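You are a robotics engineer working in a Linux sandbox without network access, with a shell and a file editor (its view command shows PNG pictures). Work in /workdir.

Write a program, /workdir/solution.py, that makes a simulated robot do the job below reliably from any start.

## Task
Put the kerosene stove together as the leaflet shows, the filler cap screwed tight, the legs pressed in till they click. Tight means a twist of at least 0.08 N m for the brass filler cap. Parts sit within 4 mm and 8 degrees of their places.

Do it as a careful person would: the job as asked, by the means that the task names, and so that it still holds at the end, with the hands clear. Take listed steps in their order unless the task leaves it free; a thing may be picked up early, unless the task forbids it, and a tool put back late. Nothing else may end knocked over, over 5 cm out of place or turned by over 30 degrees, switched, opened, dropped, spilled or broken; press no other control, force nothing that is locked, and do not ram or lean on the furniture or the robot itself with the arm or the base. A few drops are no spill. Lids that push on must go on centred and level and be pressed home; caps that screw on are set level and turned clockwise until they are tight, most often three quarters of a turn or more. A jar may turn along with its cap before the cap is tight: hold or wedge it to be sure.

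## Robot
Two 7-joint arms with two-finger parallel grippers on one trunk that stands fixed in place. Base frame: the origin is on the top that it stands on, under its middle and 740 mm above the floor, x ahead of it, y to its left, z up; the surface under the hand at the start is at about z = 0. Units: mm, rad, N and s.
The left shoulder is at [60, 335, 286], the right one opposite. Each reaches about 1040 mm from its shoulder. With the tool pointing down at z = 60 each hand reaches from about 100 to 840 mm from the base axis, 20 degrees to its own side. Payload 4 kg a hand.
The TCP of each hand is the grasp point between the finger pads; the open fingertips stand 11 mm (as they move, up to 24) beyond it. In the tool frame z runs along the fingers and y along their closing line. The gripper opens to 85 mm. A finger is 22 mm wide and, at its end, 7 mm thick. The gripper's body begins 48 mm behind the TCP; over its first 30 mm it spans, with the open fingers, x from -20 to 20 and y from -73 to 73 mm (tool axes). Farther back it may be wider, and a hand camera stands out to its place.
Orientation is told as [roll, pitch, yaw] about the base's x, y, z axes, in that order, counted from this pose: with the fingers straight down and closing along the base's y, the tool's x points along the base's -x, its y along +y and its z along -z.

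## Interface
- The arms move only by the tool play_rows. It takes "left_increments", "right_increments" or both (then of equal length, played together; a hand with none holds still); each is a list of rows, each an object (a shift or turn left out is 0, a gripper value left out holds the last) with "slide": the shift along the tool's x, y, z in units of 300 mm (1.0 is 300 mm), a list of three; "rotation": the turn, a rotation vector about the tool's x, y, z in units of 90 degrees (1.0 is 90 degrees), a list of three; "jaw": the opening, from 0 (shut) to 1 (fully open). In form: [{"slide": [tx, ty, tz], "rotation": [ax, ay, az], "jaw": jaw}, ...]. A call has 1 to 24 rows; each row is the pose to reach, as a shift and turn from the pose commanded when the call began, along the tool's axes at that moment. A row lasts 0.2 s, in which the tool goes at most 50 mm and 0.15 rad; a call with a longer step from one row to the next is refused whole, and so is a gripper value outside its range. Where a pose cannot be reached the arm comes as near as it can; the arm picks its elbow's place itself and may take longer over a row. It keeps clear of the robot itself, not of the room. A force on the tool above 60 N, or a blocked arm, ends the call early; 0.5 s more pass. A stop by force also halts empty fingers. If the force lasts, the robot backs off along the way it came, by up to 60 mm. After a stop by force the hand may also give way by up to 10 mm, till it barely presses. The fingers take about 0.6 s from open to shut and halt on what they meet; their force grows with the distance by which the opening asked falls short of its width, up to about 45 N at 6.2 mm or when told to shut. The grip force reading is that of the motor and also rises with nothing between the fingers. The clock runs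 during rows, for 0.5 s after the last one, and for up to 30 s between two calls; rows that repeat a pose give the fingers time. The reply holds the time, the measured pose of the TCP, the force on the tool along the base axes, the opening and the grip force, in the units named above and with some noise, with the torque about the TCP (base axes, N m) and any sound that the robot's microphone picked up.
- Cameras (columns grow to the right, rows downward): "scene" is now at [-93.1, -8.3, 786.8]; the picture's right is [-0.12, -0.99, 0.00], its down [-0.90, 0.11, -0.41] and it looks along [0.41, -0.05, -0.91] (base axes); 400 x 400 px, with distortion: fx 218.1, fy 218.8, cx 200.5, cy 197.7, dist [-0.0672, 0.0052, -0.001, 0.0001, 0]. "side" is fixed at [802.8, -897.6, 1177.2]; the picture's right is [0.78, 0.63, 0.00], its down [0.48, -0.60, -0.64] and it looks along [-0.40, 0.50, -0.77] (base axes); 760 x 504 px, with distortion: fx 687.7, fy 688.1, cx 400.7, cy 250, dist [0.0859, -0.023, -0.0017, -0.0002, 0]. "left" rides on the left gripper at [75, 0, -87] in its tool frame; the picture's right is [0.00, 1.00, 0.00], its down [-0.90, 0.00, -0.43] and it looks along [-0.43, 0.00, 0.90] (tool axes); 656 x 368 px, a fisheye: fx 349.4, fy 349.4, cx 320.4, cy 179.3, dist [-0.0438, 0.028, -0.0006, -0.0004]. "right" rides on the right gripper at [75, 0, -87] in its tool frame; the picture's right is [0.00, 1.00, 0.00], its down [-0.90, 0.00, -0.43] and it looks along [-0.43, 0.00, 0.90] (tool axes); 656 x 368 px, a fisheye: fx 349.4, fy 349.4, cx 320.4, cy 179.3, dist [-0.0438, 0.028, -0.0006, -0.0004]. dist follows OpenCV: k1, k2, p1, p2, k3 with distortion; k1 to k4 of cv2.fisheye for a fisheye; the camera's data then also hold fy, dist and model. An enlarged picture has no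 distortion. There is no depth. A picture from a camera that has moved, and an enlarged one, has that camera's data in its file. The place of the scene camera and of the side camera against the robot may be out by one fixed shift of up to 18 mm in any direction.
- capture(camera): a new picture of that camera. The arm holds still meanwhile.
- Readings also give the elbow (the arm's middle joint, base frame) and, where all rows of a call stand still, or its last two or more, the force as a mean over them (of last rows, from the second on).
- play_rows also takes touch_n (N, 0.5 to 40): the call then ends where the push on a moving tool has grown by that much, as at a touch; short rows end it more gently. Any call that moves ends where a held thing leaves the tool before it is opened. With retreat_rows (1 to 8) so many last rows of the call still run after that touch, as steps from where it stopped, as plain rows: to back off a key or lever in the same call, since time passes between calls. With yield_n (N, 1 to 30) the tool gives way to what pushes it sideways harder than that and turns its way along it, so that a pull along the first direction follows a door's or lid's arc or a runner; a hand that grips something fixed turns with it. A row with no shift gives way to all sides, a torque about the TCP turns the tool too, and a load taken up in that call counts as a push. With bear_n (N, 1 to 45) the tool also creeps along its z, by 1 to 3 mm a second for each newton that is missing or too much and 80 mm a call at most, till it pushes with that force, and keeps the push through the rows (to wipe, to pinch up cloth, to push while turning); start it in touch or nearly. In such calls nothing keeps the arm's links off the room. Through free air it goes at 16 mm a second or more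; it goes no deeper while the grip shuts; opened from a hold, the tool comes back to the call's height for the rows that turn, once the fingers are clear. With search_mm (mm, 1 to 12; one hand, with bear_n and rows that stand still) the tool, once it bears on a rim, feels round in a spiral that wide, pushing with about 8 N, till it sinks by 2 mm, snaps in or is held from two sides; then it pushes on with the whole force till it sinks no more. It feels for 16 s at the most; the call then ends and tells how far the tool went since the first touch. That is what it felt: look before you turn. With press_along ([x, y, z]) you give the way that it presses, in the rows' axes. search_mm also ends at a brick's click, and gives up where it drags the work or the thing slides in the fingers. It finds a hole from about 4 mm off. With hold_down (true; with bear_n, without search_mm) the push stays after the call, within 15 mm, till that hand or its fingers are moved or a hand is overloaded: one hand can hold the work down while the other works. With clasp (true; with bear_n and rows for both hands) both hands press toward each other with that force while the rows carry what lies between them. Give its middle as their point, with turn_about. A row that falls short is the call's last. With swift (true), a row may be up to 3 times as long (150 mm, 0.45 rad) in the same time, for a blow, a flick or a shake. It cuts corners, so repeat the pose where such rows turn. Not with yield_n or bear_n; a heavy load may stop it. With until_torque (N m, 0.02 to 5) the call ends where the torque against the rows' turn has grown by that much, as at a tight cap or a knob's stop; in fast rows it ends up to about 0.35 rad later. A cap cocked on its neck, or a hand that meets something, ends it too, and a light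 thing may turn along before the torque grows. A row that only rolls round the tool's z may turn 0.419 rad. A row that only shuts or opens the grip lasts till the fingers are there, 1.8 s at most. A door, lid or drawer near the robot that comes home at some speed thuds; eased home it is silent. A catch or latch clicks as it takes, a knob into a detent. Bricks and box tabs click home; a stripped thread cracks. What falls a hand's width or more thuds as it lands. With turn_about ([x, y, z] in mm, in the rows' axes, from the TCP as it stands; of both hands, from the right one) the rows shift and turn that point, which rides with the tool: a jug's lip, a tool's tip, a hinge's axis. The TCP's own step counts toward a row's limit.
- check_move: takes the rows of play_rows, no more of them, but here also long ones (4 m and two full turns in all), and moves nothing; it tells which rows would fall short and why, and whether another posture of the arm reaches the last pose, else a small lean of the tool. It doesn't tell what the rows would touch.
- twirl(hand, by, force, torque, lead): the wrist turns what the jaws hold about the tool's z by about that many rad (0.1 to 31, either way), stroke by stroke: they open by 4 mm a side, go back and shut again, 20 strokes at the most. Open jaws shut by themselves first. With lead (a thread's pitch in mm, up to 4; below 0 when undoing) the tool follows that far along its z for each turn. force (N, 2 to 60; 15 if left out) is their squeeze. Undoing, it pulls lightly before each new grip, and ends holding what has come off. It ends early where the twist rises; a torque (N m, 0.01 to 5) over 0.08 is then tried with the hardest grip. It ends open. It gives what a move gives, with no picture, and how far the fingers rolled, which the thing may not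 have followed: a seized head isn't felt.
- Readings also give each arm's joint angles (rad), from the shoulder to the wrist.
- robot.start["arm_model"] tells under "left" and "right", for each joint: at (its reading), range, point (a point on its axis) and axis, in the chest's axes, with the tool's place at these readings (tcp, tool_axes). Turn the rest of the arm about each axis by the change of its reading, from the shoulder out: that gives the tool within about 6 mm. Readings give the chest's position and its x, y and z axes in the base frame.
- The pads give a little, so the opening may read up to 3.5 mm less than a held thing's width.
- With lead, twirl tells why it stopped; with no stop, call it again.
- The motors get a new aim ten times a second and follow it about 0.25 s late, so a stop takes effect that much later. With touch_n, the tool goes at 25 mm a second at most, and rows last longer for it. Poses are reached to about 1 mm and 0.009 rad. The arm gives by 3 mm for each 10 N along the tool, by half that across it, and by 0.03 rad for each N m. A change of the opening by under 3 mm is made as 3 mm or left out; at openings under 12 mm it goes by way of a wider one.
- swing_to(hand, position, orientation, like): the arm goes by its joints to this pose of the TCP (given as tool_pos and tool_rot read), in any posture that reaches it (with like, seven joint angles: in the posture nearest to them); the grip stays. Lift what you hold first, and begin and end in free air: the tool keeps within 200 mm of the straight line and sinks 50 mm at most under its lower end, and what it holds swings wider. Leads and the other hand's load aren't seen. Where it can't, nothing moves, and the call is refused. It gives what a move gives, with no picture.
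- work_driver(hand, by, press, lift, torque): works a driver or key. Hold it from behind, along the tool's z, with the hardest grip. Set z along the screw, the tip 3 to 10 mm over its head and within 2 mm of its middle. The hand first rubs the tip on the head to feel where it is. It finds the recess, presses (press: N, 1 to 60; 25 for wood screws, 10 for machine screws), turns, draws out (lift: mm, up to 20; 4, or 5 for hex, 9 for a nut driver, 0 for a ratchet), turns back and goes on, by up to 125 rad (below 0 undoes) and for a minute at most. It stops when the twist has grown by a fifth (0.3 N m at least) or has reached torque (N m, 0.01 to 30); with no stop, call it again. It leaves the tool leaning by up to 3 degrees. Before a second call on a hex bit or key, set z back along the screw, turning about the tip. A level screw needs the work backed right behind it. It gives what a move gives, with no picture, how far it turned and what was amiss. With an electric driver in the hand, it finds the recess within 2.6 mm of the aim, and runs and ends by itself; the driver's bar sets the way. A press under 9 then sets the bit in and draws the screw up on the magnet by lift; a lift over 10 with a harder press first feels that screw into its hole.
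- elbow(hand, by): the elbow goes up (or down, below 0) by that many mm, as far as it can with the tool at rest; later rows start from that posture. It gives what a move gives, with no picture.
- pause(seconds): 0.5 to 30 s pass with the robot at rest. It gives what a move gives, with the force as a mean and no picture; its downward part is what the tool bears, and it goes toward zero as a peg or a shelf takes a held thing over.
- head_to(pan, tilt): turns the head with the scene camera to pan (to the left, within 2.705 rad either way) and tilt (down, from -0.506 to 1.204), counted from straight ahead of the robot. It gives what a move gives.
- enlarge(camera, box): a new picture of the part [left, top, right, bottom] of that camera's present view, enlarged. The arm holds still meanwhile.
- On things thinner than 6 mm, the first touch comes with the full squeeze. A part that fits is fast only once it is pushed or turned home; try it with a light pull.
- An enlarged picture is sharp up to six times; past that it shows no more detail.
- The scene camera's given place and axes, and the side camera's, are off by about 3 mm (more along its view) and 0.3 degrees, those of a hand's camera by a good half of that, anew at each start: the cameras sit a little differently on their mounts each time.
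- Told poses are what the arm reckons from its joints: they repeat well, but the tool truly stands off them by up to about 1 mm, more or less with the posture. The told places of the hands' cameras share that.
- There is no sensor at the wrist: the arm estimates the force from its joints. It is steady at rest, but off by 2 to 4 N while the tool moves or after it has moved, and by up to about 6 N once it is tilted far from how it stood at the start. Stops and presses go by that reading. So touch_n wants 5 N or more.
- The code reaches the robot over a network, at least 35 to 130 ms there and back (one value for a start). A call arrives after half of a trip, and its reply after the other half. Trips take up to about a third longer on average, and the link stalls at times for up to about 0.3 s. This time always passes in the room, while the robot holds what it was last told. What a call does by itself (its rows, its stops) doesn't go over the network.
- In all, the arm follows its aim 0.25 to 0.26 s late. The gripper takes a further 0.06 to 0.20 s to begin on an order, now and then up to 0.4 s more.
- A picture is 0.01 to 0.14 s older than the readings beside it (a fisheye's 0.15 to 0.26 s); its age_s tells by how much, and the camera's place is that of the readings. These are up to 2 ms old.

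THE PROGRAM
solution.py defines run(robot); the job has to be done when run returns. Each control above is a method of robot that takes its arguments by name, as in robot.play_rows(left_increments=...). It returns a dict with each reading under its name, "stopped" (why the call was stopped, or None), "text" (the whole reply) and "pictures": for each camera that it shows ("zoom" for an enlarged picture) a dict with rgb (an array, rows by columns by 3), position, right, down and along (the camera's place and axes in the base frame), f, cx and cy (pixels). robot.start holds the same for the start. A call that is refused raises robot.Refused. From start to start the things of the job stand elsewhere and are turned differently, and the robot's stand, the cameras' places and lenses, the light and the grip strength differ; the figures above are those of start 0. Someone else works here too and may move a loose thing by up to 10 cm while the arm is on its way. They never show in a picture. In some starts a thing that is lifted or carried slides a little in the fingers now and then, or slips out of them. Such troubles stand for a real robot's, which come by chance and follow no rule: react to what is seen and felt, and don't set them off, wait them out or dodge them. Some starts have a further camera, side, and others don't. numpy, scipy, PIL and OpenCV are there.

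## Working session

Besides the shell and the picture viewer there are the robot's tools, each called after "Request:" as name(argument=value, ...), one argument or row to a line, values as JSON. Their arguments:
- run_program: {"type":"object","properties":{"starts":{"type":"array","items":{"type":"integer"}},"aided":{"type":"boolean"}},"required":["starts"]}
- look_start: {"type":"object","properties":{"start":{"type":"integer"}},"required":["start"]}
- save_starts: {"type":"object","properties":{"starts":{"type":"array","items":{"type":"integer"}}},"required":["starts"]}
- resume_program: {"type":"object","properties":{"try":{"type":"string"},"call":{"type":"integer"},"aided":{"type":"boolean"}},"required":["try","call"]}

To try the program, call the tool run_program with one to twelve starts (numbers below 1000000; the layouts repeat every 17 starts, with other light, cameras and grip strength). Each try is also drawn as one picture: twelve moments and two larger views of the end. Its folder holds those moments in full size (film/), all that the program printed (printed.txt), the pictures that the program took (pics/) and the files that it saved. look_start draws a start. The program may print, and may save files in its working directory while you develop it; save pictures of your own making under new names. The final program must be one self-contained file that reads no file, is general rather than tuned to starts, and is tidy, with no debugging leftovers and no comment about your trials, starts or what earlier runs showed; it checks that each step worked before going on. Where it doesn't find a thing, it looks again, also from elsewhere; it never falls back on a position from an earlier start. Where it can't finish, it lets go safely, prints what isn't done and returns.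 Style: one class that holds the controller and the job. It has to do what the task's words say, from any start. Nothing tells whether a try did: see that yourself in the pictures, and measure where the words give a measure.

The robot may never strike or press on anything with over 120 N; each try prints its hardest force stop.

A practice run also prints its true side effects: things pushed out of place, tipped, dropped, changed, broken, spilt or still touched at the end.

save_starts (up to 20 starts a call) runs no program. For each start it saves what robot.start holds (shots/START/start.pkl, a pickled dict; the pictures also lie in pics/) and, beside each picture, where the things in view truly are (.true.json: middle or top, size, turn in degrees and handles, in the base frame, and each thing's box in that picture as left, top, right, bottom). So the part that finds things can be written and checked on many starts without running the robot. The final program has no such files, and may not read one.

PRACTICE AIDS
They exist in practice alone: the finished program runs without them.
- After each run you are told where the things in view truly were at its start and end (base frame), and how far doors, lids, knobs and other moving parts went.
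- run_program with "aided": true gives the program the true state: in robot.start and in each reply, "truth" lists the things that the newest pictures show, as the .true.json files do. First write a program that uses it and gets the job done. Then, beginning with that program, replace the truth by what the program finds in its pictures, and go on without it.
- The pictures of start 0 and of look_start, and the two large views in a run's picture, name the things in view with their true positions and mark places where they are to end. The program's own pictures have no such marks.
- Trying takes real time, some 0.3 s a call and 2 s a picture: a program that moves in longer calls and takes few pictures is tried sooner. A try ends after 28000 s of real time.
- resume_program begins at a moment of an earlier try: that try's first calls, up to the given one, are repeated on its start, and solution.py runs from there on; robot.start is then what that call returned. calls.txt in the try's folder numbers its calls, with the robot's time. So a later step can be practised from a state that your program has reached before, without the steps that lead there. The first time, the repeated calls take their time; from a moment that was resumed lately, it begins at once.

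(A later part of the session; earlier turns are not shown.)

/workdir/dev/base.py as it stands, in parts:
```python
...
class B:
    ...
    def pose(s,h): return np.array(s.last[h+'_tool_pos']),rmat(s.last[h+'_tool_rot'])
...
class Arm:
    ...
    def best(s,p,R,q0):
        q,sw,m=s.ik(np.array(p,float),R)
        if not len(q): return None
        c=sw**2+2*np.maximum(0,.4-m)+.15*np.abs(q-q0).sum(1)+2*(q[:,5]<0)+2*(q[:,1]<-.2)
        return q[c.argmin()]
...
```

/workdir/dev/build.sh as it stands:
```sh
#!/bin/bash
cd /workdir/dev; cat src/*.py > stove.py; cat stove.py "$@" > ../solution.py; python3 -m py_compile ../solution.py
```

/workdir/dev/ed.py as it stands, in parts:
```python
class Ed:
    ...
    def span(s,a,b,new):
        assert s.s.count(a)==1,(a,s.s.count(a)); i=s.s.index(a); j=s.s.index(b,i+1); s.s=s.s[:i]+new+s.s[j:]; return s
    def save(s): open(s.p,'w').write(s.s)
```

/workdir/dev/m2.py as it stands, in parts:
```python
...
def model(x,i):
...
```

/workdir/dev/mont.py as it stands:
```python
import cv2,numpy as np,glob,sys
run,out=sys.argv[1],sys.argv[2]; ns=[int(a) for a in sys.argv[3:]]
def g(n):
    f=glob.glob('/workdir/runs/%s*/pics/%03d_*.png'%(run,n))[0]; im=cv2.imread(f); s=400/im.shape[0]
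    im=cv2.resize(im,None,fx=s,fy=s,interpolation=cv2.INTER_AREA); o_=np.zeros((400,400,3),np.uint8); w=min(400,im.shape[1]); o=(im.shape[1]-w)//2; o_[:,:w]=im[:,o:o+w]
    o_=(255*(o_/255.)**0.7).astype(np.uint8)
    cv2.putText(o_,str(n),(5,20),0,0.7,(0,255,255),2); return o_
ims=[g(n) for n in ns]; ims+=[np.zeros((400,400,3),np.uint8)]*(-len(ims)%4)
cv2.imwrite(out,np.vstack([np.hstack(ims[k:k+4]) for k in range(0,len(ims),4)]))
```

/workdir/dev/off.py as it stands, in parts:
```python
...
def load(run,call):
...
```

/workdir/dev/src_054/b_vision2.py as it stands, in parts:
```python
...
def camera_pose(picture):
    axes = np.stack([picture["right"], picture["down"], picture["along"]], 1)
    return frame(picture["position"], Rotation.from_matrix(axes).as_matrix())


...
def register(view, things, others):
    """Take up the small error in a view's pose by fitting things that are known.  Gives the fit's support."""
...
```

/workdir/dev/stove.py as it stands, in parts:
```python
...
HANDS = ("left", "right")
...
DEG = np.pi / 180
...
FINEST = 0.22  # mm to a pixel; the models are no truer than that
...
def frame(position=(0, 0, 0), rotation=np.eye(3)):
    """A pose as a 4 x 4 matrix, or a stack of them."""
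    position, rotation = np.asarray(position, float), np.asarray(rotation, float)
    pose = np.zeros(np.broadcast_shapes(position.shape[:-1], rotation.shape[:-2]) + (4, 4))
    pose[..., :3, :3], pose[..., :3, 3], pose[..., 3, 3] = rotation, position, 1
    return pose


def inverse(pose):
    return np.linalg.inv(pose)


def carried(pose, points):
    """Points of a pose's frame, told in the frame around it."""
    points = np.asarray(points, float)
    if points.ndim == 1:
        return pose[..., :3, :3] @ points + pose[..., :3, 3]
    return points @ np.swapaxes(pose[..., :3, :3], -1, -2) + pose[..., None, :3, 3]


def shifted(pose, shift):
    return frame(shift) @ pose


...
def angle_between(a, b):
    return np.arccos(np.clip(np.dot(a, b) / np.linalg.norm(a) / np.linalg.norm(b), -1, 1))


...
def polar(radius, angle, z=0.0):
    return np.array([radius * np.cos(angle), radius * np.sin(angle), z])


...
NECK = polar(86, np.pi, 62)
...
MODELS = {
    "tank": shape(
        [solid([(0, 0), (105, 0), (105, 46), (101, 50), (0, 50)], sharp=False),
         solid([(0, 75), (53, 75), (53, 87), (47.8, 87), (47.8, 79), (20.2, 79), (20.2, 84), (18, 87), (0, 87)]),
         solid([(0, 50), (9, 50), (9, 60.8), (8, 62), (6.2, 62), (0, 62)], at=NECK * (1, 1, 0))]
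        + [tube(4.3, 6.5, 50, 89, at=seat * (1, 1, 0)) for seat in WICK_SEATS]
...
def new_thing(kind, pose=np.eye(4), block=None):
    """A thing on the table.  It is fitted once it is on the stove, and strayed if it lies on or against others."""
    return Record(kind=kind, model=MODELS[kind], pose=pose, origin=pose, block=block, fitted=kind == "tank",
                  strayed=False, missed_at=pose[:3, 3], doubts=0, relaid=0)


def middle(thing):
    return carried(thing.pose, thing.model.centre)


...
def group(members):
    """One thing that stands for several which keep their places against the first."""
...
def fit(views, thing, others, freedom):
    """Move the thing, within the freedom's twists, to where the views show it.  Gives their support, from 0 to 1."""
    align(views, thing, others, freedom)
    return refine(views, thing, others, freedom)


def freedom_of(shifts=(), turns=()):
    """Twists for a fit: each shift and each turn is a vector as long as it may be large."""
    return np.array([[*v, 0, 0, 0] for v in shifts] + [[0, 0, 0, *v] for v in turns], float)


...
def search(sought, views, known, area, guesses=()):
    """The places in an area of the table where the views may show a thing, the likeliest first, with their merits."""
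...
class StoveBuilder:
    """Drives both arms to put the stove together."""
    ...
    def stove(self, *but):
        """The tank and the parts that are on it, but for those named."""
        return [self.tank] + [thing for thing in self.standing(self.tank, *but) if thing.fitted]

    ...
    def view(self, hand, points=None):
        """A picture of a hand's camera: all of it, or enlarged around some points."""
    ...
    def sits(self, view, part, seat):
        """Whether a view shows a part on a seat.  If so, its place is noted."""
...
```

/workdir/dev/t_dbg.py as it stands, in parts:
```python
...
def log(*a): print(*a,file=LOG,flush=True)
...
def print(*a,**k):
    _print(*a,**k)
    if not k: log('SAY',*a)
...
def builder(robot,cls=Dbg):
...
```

View /tmp/m.png

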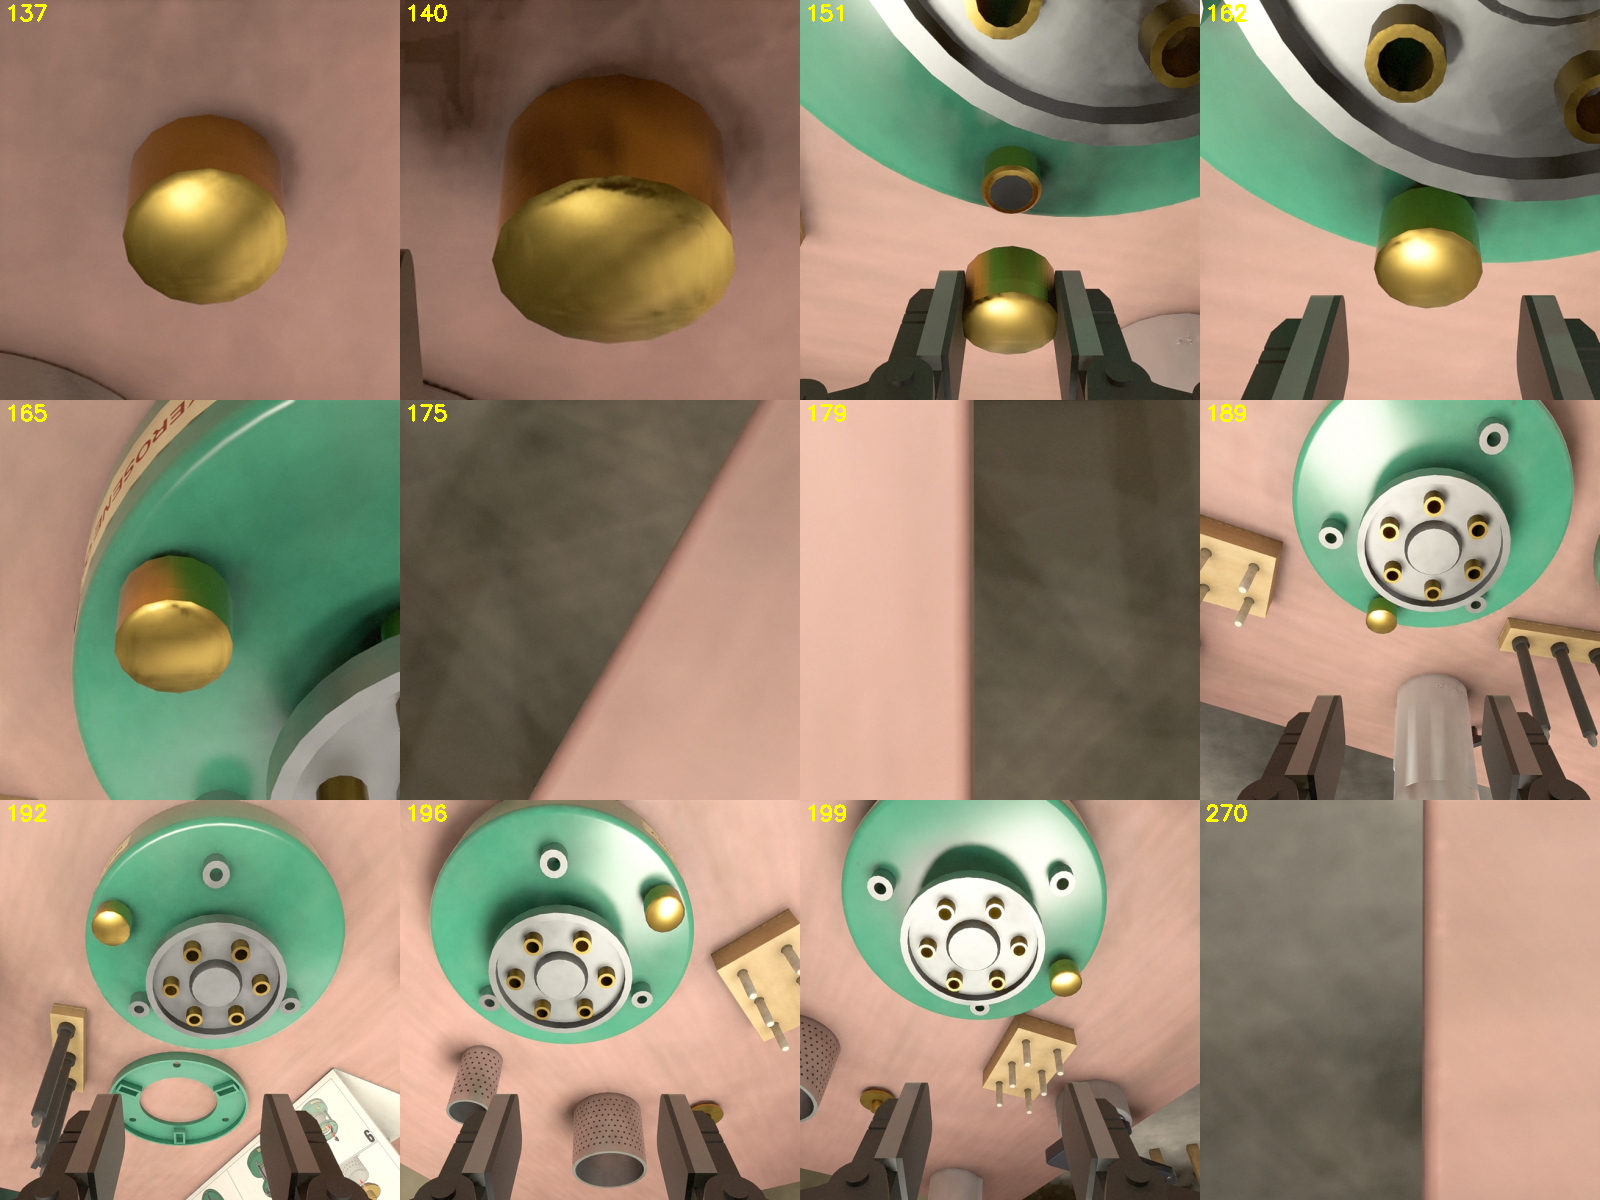

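```bash
cd /workdir/dev; cat > s129.py <<'EOF'
from off import *
import json
d='/workdir/runs/055_start129/pics/'
def pic(n):
    f=glob.glob(d+'%03d_*.png'%n)[0]; p=json.load(open(f[:-4]+'.json')); rgb=cv2.imread(f)[...,::-1].copy()
    return p,rgb
def mk(n,target):
    p,rgb=pic(n); p={k:(np.array(v) if isinstance(v,list) else v) for k,v in p.items()}
    s=min(1.0,np.linalg.norm(target-p['position'])/p['f']/FINEST)
    return Record(rgb=cv2.resize(rgb,None,fx=s,fy=s,interpolation=cv2.INTER_AREA),pose=camera_pose(p),f=p['f']*s,centre=(p['cx']*s-.5,p['cy']*s-.5),robot=[],cache={},fisheye=None)
print(NECK)
t=np.array([200,-188,60.])
tank=new_thing('tank',frame((286,-187,0)))
vs=[mk(n,t) for n in (189,192,196,199)]
print(fit(vs,tank,[],freedom_of([5*X,5*Y,2*Z],[0.05*Z])),tank.pose[:3,3],Rotation.from_matrix(tank.pose[:3,:3]).as_rotvec()/DEG)
for n in (162,165,189,192,196,199):
    v=mk(n,t); register(v,[tank],[])
    for dz in (0,-6,-12):
        seat=tank.pose@frame(NECK+dz*Z); seen=Record(model=MODELS['cap'],pose=seat)
        s=fit([v],seen,[tank],freedom_of([2*X,2*Y,2*Z],[.03*X,.03*Y]))
        print(n,dz,'%.2f'%s,middle(seen)-carried(tank.pose@frame(NECK-6*Z),seen.model.centre),'%.1f'%(angle_between(seen.pose[:3,2],Z)/DEG))
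vs=[mk(n,t) for n in (162,165)]
for dz in (0,-6,-12):
    seen=Record(model=MODELS['cap'],pose=tank.pose@frame(NECK+dz*Z)); s=fit(vs,seen,[tank],freedom_of([3*X,3*Y,3*Z],[.03*X,.03*Y])); print('both',dz,'%.2f'%s,middle(seen))
for n in (151,162): print(pic(n)[0]['position'])
EOF
python3 s129.py; sed -n '/^def register/,/^def /p' src/b_vision2.py
```

```text
[-86.   0.  62.]
0.43766774252473156 [ 284.97 -186.57   -1.55] [0.   0.   1.43]
162 0 0.71 [-0.26 -0.25 -0.78] 1.2
162 -6 0.72 [-0.45 -0.3  -1.08] 1.0
162 -12 0.72 [-0.73 -0.38 -1.38] 1.1
165 0 0.65 [-0.96  1.39  1.02] 1.7
165 -6 0.69 [-0.53  0.47 -0.4 ] 1.7
165 -12 0.67 [-0.28 -0.1  -1.22] 1.7
189 0 0.68 [3.19 1.17 3.13] 1.0
189 -6 0.74 [ 0.32  0.07 -0.22] 0.7
189 -12 0.74 [-2.36 -1.09 -3.63] 0.8
192 0 0.66 [-0.15  2.31  3.16] 0.8
192 -6 0.76 [ 0.04 -0.01 -0.47] 0.8
192 -12 0.73 [ 0.23 -1.49 -3.23] 0.7
196 0 0.71 [-0.17 -1.66  2.66] 1.4
196 -6 0.73 [ 0.02 -0.18 -0.15] 0.8
196 -12 0.73 [ 0.4   1.91 -4.18] 1.8
199 0 0.59 [ 1.72 -1.93  3.91] 1.6
199 -6 0.71 [-0.65  0.54 -1.2 ] 0.9
199 -12 0.75 [-2.4   2.17 -4.36] 1.1
both 0 0.57 [ 198.77 -188.7    63.7 ]
both -6 0.58 [ 198.78 -188.71   63.67]
both -12 0.52 [ 198.87 -188.92   63.49]
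[282.3, -161.9, 171.1]
[292.1, -164.2, 177.5]
def register(view, things, others):
    """Take up the small error in a view's pose by fitting things that are known.  Gives the fit's support."""
    seen = group(things)
    support = fit([view], seen, others, freedom_of([3 * X, 3 * Y, 2 * Z], [0.01 * Z]))
    if support > 0.25:
        view.pose = things[0].pose @ inverse(seen.pose) @ view.pose
    return support


def core_shown(view, mask, thing):
```

```bash
cd /workdir/dev; cat >> s129.py <<'EOF'
print('----')
for n in (115,120,124,128,151,162,165,189):
    v=mk(n,t); best=None
    for dx,dy in ((0,0),(6,3),(3,-3),(3,6)):
        tk=new_thing('tank',frame((286+dx,-187+dy,0))); s=fit([v],tk,[],freedom_of([4*X,4*Y,.3*Z],[0.02*Z]))
        if not best or s>best[0]: best=(s,tk.pose[:3,3],Rotation.from_matrix(tk.pose[:3,:3]).as_rotvec()[2]/DEG)
    print(n,best)
EOF
python3 s129.py | sed -n '/----/,$p'; python3 mont.py 055_start129 /tmp/m.png 274 277 281 284 291 294 334 335; awk '{print $1,$2,$4}' ../runs/055_start129/calls.txt | sed -n 216,290p | tr '\n' ';'
```

```text
----
115 (0.0, array([ 286., -187.,    0.]), np.float64(0.0))
120 (0.0, array([ 286., -187.,    0.]), np.float64(0.0))
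124 (0.0, array([ 286., -187.,    0.]), np.float64(0.0))
128 (0.0, array([ 286., -187.,    0.]), np.float64(0.0))
151 (0.6252400388115603, array([ 292.73, -183.27,    0.73]), np.float64(0.0982306869486904))
162 (0.38026325753906454, array([ 286.32, -186.23,    0.74]), np.float64(1.338433013300306))
165 (0.23751953696847783, array([ 284.83, -185.67,    0.16]), np.float64(1.1230144525260644))
189 (0.6990272544661332, array([ 286.37, -185.88,    0.47]), np.float64(1.50985456781375))
216 555.3 swing_to;217 560.3 swing_to;218 561.4 pause;219 561.5 enlarge;220 565.7 swing_to;221 568.5 swing_to;222 569.6 pause;223 569.7 capture;224 572.2 play_rows;225 575.0 swing_to;226 578.2 swing_to;227 581.5 swing_to;228 584.8 swing_to;229 587.4 play_rows;230 588.5 pause;231 588.6 enlarge;232 593.2 swing_to;233 597.0 swing_to;234 598.1 pause;235 598.2 enlarge;236 601.9 swing_to;237 603.0 pause;238 603.1 enlarge;239 612.1 swing_to;240 613.1 pause;241 613.2 enlarge;242 617.0 swing_to;243 618.1 pause;244 618.2 enlarge;245 640.0 swing_to;246 641.4 play_rows;247 644.8 swing_to;248 648.1 swing_to;249 649.2 pause;250 649.3 enlarge;251 650.7 play_rows;252 651.8 pause;253 651.9 enlarge;254 654.0 play_rows;255 655.4 play_rows;256 658.7 play_rows;257 659.9 play_rows;258 660.9 play_rows;259 663.9 play_rows;260 664.7 play_rows;261 666.9 play_rows;262 668.1 play_rows;263 671.2 play_rows;264 672.6 play_rows;265 673.6 play_rows;266 676.9 play_rows;267 677.6 play_rows;268 678.5 play_rows;269 680.7 play_rows;270 681.9 play_rows;271 685.0 play_rows;272 686.6 play_rows;273 687.6 play_rows;274 690.6 play_rows;275 691.5 play_rows;276 692.3 play_rows;277 693.1 play_rows;278 693.9 play_rows;279 696.3 play_rows;280 697.7 play_rows;281 700.8 play_rows;282 702.0 play_rows;283 703.0 play_rows;284 706.0 play_rows;285 706.9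 play_rows;286 709.1 play_rows;287 710.5 play_rows;288 722.2 twirl;289 723.8 play_rows;290 724.9 pause;
```

View /tmp/m.png

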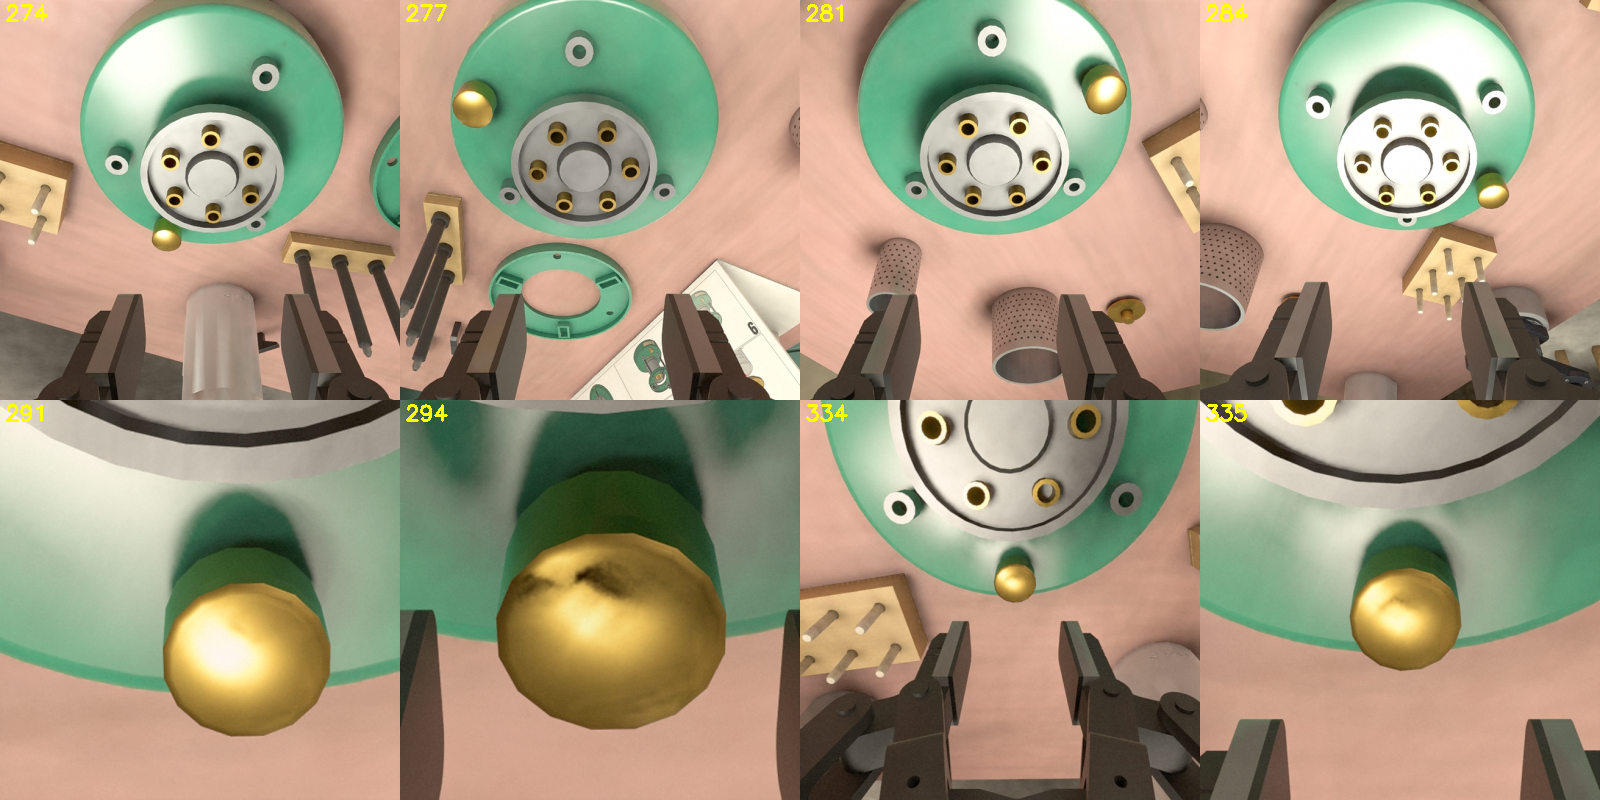

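```bash
cd /workdir; cat > solution.py <<'EOF'
def run(robot):
    s=robot.start
    for h in ('left','right'): print(h,s[h+'_tool_pos'],s[h+'_tool_rot'],s[h+'_ft_force'],s[h+'_gripper_width'])
    print(s['stopped'],[l for l in s['text'].split('\n') if not l.startswith(('clock','left','right','chest','head','truth'))])
EOF
```

```text
(no output)
```

Request:
resume_program(
  try="055_start129",
  call=126,
)

```text
start 129: the program ran to its end; ended at 337 s after 0 calls; force stops 0; side effects: ker filler is still touched; picture: runs/056_start129/film.png
truly, at the start (base frame, mm): stiff wick middle [113.0, -4.0, 33.0], turned -82.0 degrees; stiff wick middle [152.0, 2.0, 33.0], turned -82.0 degrees; stiff wick middle [118.0, -44.0, 33.0], turned -82.0 degrees; stiff wick middle [158.0, -38.0, 33.0], turned -82.0 degrees; stiff wick middle [124.0, -83.0, 33.0], turned -82.0 degrees; stiff wick middle [163.0, -78.0, 33.0], turned -82.0 degrees; narrow flame tube middle [466.0, -88.0, 40.0], turned 52.0 degrees; brass flame spreader middle [269.0, 146.0, 13.0], turned -49.0 degrees; wide flame tube middle [388.0, 84.0, 44.0], turned -77.0 degrees; stove top ring middle [377.0, -419.0, 8.0], turned -90.0 degrees; iron pot rest middle [284.0, -571.0, 15.0], turned 108.0 degrees; iron pot rest middle [32.0, -421.0, 15.0], turned 152.0 degrees; iron pot rest middle [249.0, -624.0, 15.0], turned 85.0 degrees; brass filler cap middle [50.0, 86.0, 9.0], turned -71.0 degrees; stove leg middle [206.0, -350.0, 74.0], turned -71.0 degrees; stove leg middle [220.0, -393.0, 74.0], turned -71.0 degrees
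truly, at the end (base frame, mm): stiff wick middle [113.0, -4.0, 33.0], turned -82.0 degrees; stiff wick middle [152.0, 2.0, 33.0], turned -82.0 degrees; stiff wick middle [118.0, -44.0, 33.0], turned -82.0 degrees; stiff wick middle [158.0, -38.0, 33.0], turned -82.0 degrees; stiff wick middle [124.0, -83.0, 33.0], turned -82.0 degrees; stiff wick middle [163.0, -78.0, 33.0], turned -82.0 degrees; narrow flame tube middle [466.0, -88.0, 40.0], turned 52.0 degrees; brass flame spreader middle [269.0, 146.0, 13.0], turned -49.0 degrees; wide flame tube middle [388.0, 84.0, 44.0], turned -77.0 degrees; stove top ring middle [377.0, -419.0, 8.0], turned -90.0 degrees; iron pot rest middle [284.0, -571.0, 15.0], turned 108.0 degrees; iron pot rest middle [32.0, -421.0, 15.0], turned 152.0 degrees; iron pot rest middle [249.0, -624.0, 15.0], turned 85.0 degrees; brass filler cap middle [207.0, -183.0, 71.0], turned -146.0 degrees; stove leg middle [206.0, -350.0, 74.0], turned -71.0 degrees; stove leg middle [220.0, -393.0, 74.0], turned -71.0 degrees
left [388.4, 247.4, 391.2] [0.003, 0.002, 0.785] [-1.2, -3.8, -1.1] 85.3
right [211.0, -182.4, 90.9] [-0.004, -0.237, -2.878] [-0.2, -1.8, 1.4] 26.9
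stopped in row 4 (right hand): the force on the tool changed by as much as was asked; the commanded pose now lies on the row's line, as far along as the tool got ["stopped in row 4 (right hand): the force on the tool changed by as much as was asked; the commanded pose now lies on the row's line, as far along as the tool got"]
```

Request:
resume_program(
  try="055_start129",
  call=127,
)

```text
start 129: the program ran to its end; ended at 354 s after 0 calls; force stops 0; side effects: ker filler is still touched; picture: runs/057_start129/film.png
truly, at the start (base frame, mm): stiff wick middle [113.0, -4.0, 33.0], turned -82.0 degrees; stiff wick middle [152.0, 2.0, 33.0], turned -82.0 degrees; stiff wick middle [118.0, -44.0, 33.0], turned -82.0 degrees; stiff wick middle [158.0, -38.0, 33.0], turned -82.0 degrees; stiff wick middle [124.0, -83.0, 33.0], turned -82.0 degrees; stiff wick middle [163.0, -78.0, 33.0], turned -82.0 degrees; narrow flame tube middle [466.0, -88.0, 40.0], turned 52.0 degrees; brass flame spreader middle [269.0, 146.0, 13.0], turned -49.0 degrees; wide flame tube middle [388.0, 84.0, 44.0], turned -77.0 degrees; stove top ring middle [377.0, -419.0, 8.0], turned -90.0 degrees; iron pot rest middle [284.0, -571.0, 15.0], turned 108.0 degrees; iron pot rest middle [32.0, -421.0, 15.0], turned 152.0 degrees; iron pot rest middle [249.0, -624.0, 15.0], turned 85.0 degrees; brass filler cap middle [50.0, 86.0, 9.0], turned -71.0 degrees; stove leg middle [206.0, -350.0, 74.0], turned -71.0 degrees; stove leg middle [220.0, -393.0, 74.0], turned -71.0 degrees
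truly, at the end (base frame, mm): stiff wick middle [113.0, -4.0, 33.0], turned -82.0 degrees; stiff wick middle [152.0, 2.0, 33.0], turned -82.0 degrees; stiff wick middle [118.0, -44.0, 33.0], turned -82.0 degrees; stiff wick middle [158.0, -38.0, 33.0], turned -82.0 degrees; stiff wick middle [124.0, -83.0, 33.0], turned -82.0 degrees; stiff wick middle [163.0, -78.0, 33.0], turned -82.0 degrees; narrow flame tube middle [466.0, -88.0, 40.0], turned 52.0 degrees; brass flame spreader middle [269.0, 146.0, 13.0], turned -49.0 degrees; wide flame tube middle [388.0, 84.0, 44.0], turned -77.0 degrees; stove top ring middle [377.0, -419.0, 8.0], turned -90.0 degrees; iron pot rest middle [284.0, -571.0, 15.0], turned 108.0 degrees; iron pot rest middle [32.0, -421.0, 15.0], turned 152.0 degrees; iron pot rest middle [249.0, -624.0, 15.0], turned 85.0 degrees; brass filler cap middle [199.0, -189.0, 65.0], turned -145.0 degrees; stove leg middle [206.0, -350.0, 74.0], turned -71.0 degrees; stove leg middle [220.0, -393.0, 74.0], turned -71.0 degrees
left [388.4, 247.4, 391.2] [0.003, 0.002, 0.787] [-1.2, -3.8, -1.1] 85.3
right [202.9, -188.1, 83.7] [-0.002, -0.237, -2.88] [0.1, -1.5, 10.6] 26.9
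None ['the right tool went since the first touch: [-7.5, -5.4, -1.4]']
```

```bash
cd /workdir; cp dev/final_054.py solution.py; md5sum solution.py
```

```text
72d0022050385e91cde5b5bc2f4d179a  solution.py
```

```bash
cd /workdir/dev; sed -n '/^def fit(/,/^def /p;/^def refine(/,/^def /p' src/b_vision.py; cat > s129b.py <<'EOF'
exec(open('s129.py').read().split('print(NECK)')[0])
t=np.array([200,-188,60.])
for n in (162,165):
  for size in (1,2,3):
    tank=new_thing('tank',frame((292.7,-183.3,0))); v=mk(n,t)
    seen=group([tank]); cap=Record(model=MODELS['cap'],pose=tank.pose@frame(NECK-6*Z))
    s=fit([v],seen,[cap],freedom_of([3*size*X,3*size*Y,2*Z],[0.01*size*Z]))
    v.pose=tank.pose@inverse(seen.pose)@v.pose; seat=cap.pose
    s2=fit([v],cap,[tank],freedom_of([2*X,2*Y,2*Z],[.03*X,.03*Y]))
    print(n,size,'%.2f'%s,seen.pose[:3,3],'cap %.2f'%s2,middle(cap)-carried(seat,cap.model.centre))
EOF
python3 s129b.py
```

```text
def refine(views, thing, others, freedom):
    """Settle the thing on the edges near its own.  Gives the share of its edges that the views bear out."""
    pivot, offset = carried(thing.pose, thing.model.centre), np.zeros(len(freedom))
    for window in (3.0, 2.0, 1.5):
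        matches = [match_edges(view, thing, others, window) for view in views]
        points, misses, change, trust = map(np.concatenate, zip(*matches))
        if len(points) < 12:
            return 0.0
        slopes = np.hstack([change, np.cross(points - pivot, change)]) @ freedom.T
        step = solve_robustly(slopes, misses, trust, offset, window / 3)
        thing.pose, offset = twisted(thing.pose, step @ freedom, pivot), offset + step
    return float(np.mean(trust * np.exp(-0.5 * (misses - slopes @ step) ** 2)))


def evidence(views, thing, others):
def fit(views, thing, others, freedom):
    """Move the thing, within the freedom's twists, to where the views show it.  Gives their support, from 0 to 1."""
    align(views, thing, others, freedom)
    return refine(views, thing, others, freedom)


def freedom_of(shifts=(), turns=()):
162 1 0.15 [ 289.23 -184.84   -1.92] cap 0.15 [ 0.91 -2.29 -2.51]
162 2 0.69 [ 286.52 -186.18    1.21] cap 0.72 [-0.52 -0.32 -1.17]
162 3 0.69 [ 286.52 -186.19    1.2 ] cap 0.72 [-0.47 -0.29 -1.11]
165 1 0.15 [ 290.24 -184.98   -0.16] cap 0.12 [-3.33 -2.2  -0.9 ]
165 2 0.31 [ 284.97 -185.81   -0.09] cap 0.69 [-0.47 -1.55 -0.31]
165 3 0.35 [ 283.83 -184.39    1.87] cap 0.68 [ 0.55 -1.15 -2.03]
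```

```bash
cd /workdir/dev; grep -n "register(" src/*.py; python3 - <<'EOF'
import glob,re,collections
res=collections.defaultdict(list)
for d in sorted(glob.glob('/workdir/runs/03[4678]*/log.txt')+glob.glob('/workdir/runs/04[01]*/log.txt')):
    L=open(d).read().split('\n')
    for i,l in enumerate(L):
        if l.startswith('RELEASED'):
            for m in L[i+1:i+14]:
                if m.startswith('  fit None'):
                    res[l.split()[1]].append(float(re.search(r's=([\d.]+)',m)[1])); break
import numpy as np
for k,v in res.items(): print(k,len(v),np.percentile(v,[0,2,10,50]).round(2),sum(x<=.25 for x in v))
EOF
```

```text
src/b_vision2.py:274:def register(view, things, others):
src/e_class.py:427:            register(view, around, self.standing(*around))
src/f_parts.py:459:        register(view, stove, [*self.standing(part, *stove), Record(model=part.model, pose=seat)])
wick 96 [0.56 0.58 0.6  0.65] 0
narrow 16 [0.47 0.49 0.56 0.6 ] 0
spreader 16 [0.58 0.58 0.6  0.63] 0
wide 16 [0.55 0.56 0.58 0.62] 0
leg 48 [0.48 0.48 0.53 0.59] 0
ring 16 [0.48 0.49 0.52 0.57] 0
rest 51 [0.44 0.47 0.49 0.56] 0
```

```bash
cd /workdir/dev; cat > e11.py <<'EOF'
from ed import Ed
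Ed('b_vision2.py').span('def register(view, things, others):','\n\ndef core_shown','''def register(view, things, others):
    """Take up the small error in a view's pose by fitting things that are known, even if they were pushed a little."""
    best, pose = 0.25, view.pose
    for size in (1, 3):
        seen = group(things)
        support = fit([view], seen, others, freedom_of([3 * size * X, 3 * size * Y, 2 * Z], [0.01 * size * Z]))
        if support > best:
            best, pose = support, things[0].pose @ inverse(seen.pose) @ view.pose
        if best > 0.4:
            break
    view.pose = pose
''').save()
EOF
python3 e11.py; ./build.sh; diff src_054/b_vision2.py src/b_vision2.py; awk 'length>120' ../solution.py; python3 unused.py | grep -v nodoc; cat > s129c.py <<'EOF'
exec(open('s129.py').read().split('print(NECK)')[0])
for n in (162,165):
    b=StoveBuilder.__new__(StoveBuilder); b.tank=new_thing('tank',frame((292.7,-183.3,0))); b.held=dict.fromkeys(HANDS)
    seat=b.tank.pose@frame(NECK-6*Z); cap=new_thing('cap',seat); b.things=[b.tank,cap]
    print(n,b.sits(mk(n,np.array([200,-188,60.])),cap,seat))
EOF
python3 s129c.py; md5sum ../solution.py; cp ../solution.py final_058.py; cp -r src src_058
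```

```text
275,280c275,284
<     """Take up the small error in a view's pose by fitting things that are known.  Gives the fit's support."""
<     seen = group(things)
<     support = fit([view], seen, others, freedom_of([3 * X, 3 * Y, 2 * Z], [0.01 * Z]))
<     if support > 0.25:
<         view.pose = things[0].pose @ inverse(seen.pose) @ view.pose
<     return support
---
>     """Take up the small error in a view's pose by fitting things that are known, even if they were pushed a little."""
>     best, pose = 0.25, view.pose
>     for size in (1, 3):
>         seen = group(things)
>         support = fit([view], seen, others, freedom_of([3 * size * X, 3 * size * Y, 2 * Z], [0.01 * size * Z]))
>         if support > best:
>             best, pose = support, things[0].pose @ inverse(seen.pose) @ view.pose
>         if best > 0.4:
>             break
>     view.pose = pose
attrs never read {'favoured'}
162 True
165 True
987b5a7a6c4985a958ea632bcf647e85  ../solution.py
```

```bash
cd /workdir/dev; cat > t_push.py <<'EOF'

class Push(Dbg):
    kinds=None
    def insert(self,hand,bases,seat,depth):
        super().insert(hand,bases,seat,depth)
        self.kinds=self.kinds or []; kind=self.held[hand].kind
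        if kind not in self.kinds:
            self.kinds.append(kind); s=polar(9,2.1*len(self.kinds)); log('INJECT',kind,s)
            for t in self.stove(): t.pose=shifted(t.pose,s)
def run(robot):
    b=builder(robot,Push)
    try: b.run()
    except Exception: log(traceback.format_exc())
    log('END cpu',time.process_time(),'clock',b.now['clock'])
EOF
./build.sh t_dbg.py t_push.py
```

```text
(no output)
```

Request:
run_program(
  starts=[129],
  aided=true,
)

```text
start 129: the program ran to its end; ended at 1699 s after 852 calls; force stops 0; side effects: none; picture: runs/058_start129/film.png
truly, at the start (base frame, mm): stiff wick middle [113.0, -4.0, 33.0], turned -82.0 degrees; stiff wick middle [152.0, 2.0, 33.0], turned -82.0 degrees; stiff wick middle [118.0, -44.0, 33.0], turned -82.0 degrees; stiff wick middle [158.0, -38.0, 33.0], turned -82.0 degrees; stiff wick middle [124.0, -83.0, 33.0], turned -82.0 degrees; stiff wick middle [163.0, -78.0, 33.0], turned -82.0 degrees; narrow flame tube middle [466.0, -88.0, 40.0], turned 52.0 degrees; brass flame spreader middle [269.0, 146.0, 13.0], turned -49.0 degrees; wide flame tube middle [388.0, 84.0, 44.0], turned -77.0 degrees; stove top ring middle [377.0, -419.0, 8.0], turned -90.0 degrees; iron pot rest middle [284.0, -571.0, 15.0], turned 108.0 degrees; iron pot rest middle [32.0, -421.0, 15.0], turned 152.0 degrees; iron pot rest middle [249.0, -624.0, 15.0], turned 85.0 degrees; brass filler cap middle [50.0, 86.0, 9.0], turned -71.0 degrees; stove leg middle [206.0, -350.0, 74.0], turned -71.0 degrees; stove leg middle [220.0, -393.0, 74.0], turned -71.0 degrees
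truly, at the end (base frame, mm): stiff wick middle [322.0, -202.0, 79.0], turned 45.0 degrees; stiff wick middle [292.0, -217.0, 79.0], turned -80.0 degrees; stiff wick middle [262.0, -201.0, 79.0], turned -46.0 degrees; stiff wick middle [292.0, -150.0, 79.0], turned -103.0 degrees; stiff wick middle [263.0, -167.0, 79.0], turned -76.0 degrees; stiff wick middle [321.0, -167.0, 79.0], turned -76.0 degrees; narrow flame tube middle [292.0, -185.0, 119.0], turned 36.0 degrees; brass flame spreader middle [291.0, -185.0, 165.0], turned -79.0 degrees; wide flame tube middle [292.0, -184.0, 123.0], turned -17.0 degrees; stove top ring middle [292.0, -184.0, 184.0], turned -90.0 degrees; iron pot rest middle [322.0, -131.0, 197.0], turned 60.0 degrees; iron pot rest middle [323.0, -236.0, 197.0], turned -60.0 degrees; iron pot rest middle [232.0, -184.0, 197.0], turned -179.0 degrees; brass filler cap middle [206.0, -183.0, 59.0], turned -144.0 degrees; stove leg middle [367.0, -184.0, 120.0], turned -105.0 degrees; stove leg middle [255.0, -119.0, 120.0], turned -45.0 degrees
the ring slipped out of the right hand
the rest does not sit in its place
no rest is where one seemed to be
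no rest is where one seemed to be
no rest is where one seemed to be
a place cannot be looked at
The stove is together.
```

```bash
cd /workdir; cp dev/final_058.py solution.py; d=$(ls -d runs/*_start129 | tail -1); echo $d; grep -E "INJECT|SAY|CHECKPOINT|Trace|Error|ANYWHERE" $d/log.txt | cut -c1-120
```

```text
runs/058_start129
CHECKPOINT 101 step 0 cap try 0 clock 289.5
INJECT cap [-4.54  7.77  0.  ]
CHECKPOINT 181 step 1 wick try 0 clock 434.9
INJECT wick [-4.41 -7.84  0.  ]
CHECKPOINT 206 step 2 wick try 0 clock 480.0
CHECKPOINT 232 step 3 wick try 0 clock 524.7
CHECKPOINT 260 step 4 wick try 0 clock 567.2
CHECKPOINT 285 step 5 wick try 0 clock 612.9
CHECKPOINT 312 step 6 wick try 0 clock 665.4
CHECKPOINT 339 step 7 narrow tube try 0 clock 722.5
INJECT narrow tube [9.   0.15 0.  ]
CHECKPOINT 363 step 8 spreader try 0 clock 757.4
INJECT spreader [-4.67  7.69  0.  ]
CHECKPOINT 393 step 9 wide tube try 0 clock 817.5
INJECT wide tube [-4.28 -7.92  0.  ]
CHECKPOINT 430 step 10 leg try 0 clock 891.2
INJECT leg [8.99 0.3  0.  ]
CHECKPOINT 476 step 11 leg try 0 clock 973.6
CHECKPOINT 516 step 12 leg try 0 clock 1042.7
CHECKPOINT 558 step 13 ring try 0 clock 1116.1
SAY the ring slipped out of the right hand
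CHECKPOINT 573 step 13 ring try 1 clock 1141.3
INJECT ring [-4.8   7.61  0.  ]
CHECKPOINT 626 step 14 rest try 0 clock 1248.6
INJECT rest [-4.15 -7.99  0.  ]
SAY the rest does not sit in its place
CHECKPOINT 687 step 14 rest try 1 clock 1351.3
SAY no rest is where one seemed to be
SAY no rest is where one seemed to be
SAY no rest is where one seemed to be
SAY a place cannot be looked at
ANYWHERE rest [115, 116, 117, 118] merit 0.62 [ 317.86 -138.24  197.19] axis [-0.03  0.02  1.  ] 26.1s
CHECKPOINT 717 step 15 rest try 0 clock 1435.6
CHECKPOINT 758 step 16 rest try 0 clock 1522.8
CHECKPOINT 783 step 16 rest try 1 clock 1576.2
SAY The stove is together.
```

```bash
cd /workdir; md5sum solution.py dev/final_058.py; grep -c "Dbg\|log(" solution.py
```

```text
987b5a7a6c4985a958ea632bcf647e85  solution.py
987b5a7a6c4985a958ea632bcf647e85  dev/final_058.py
3
```

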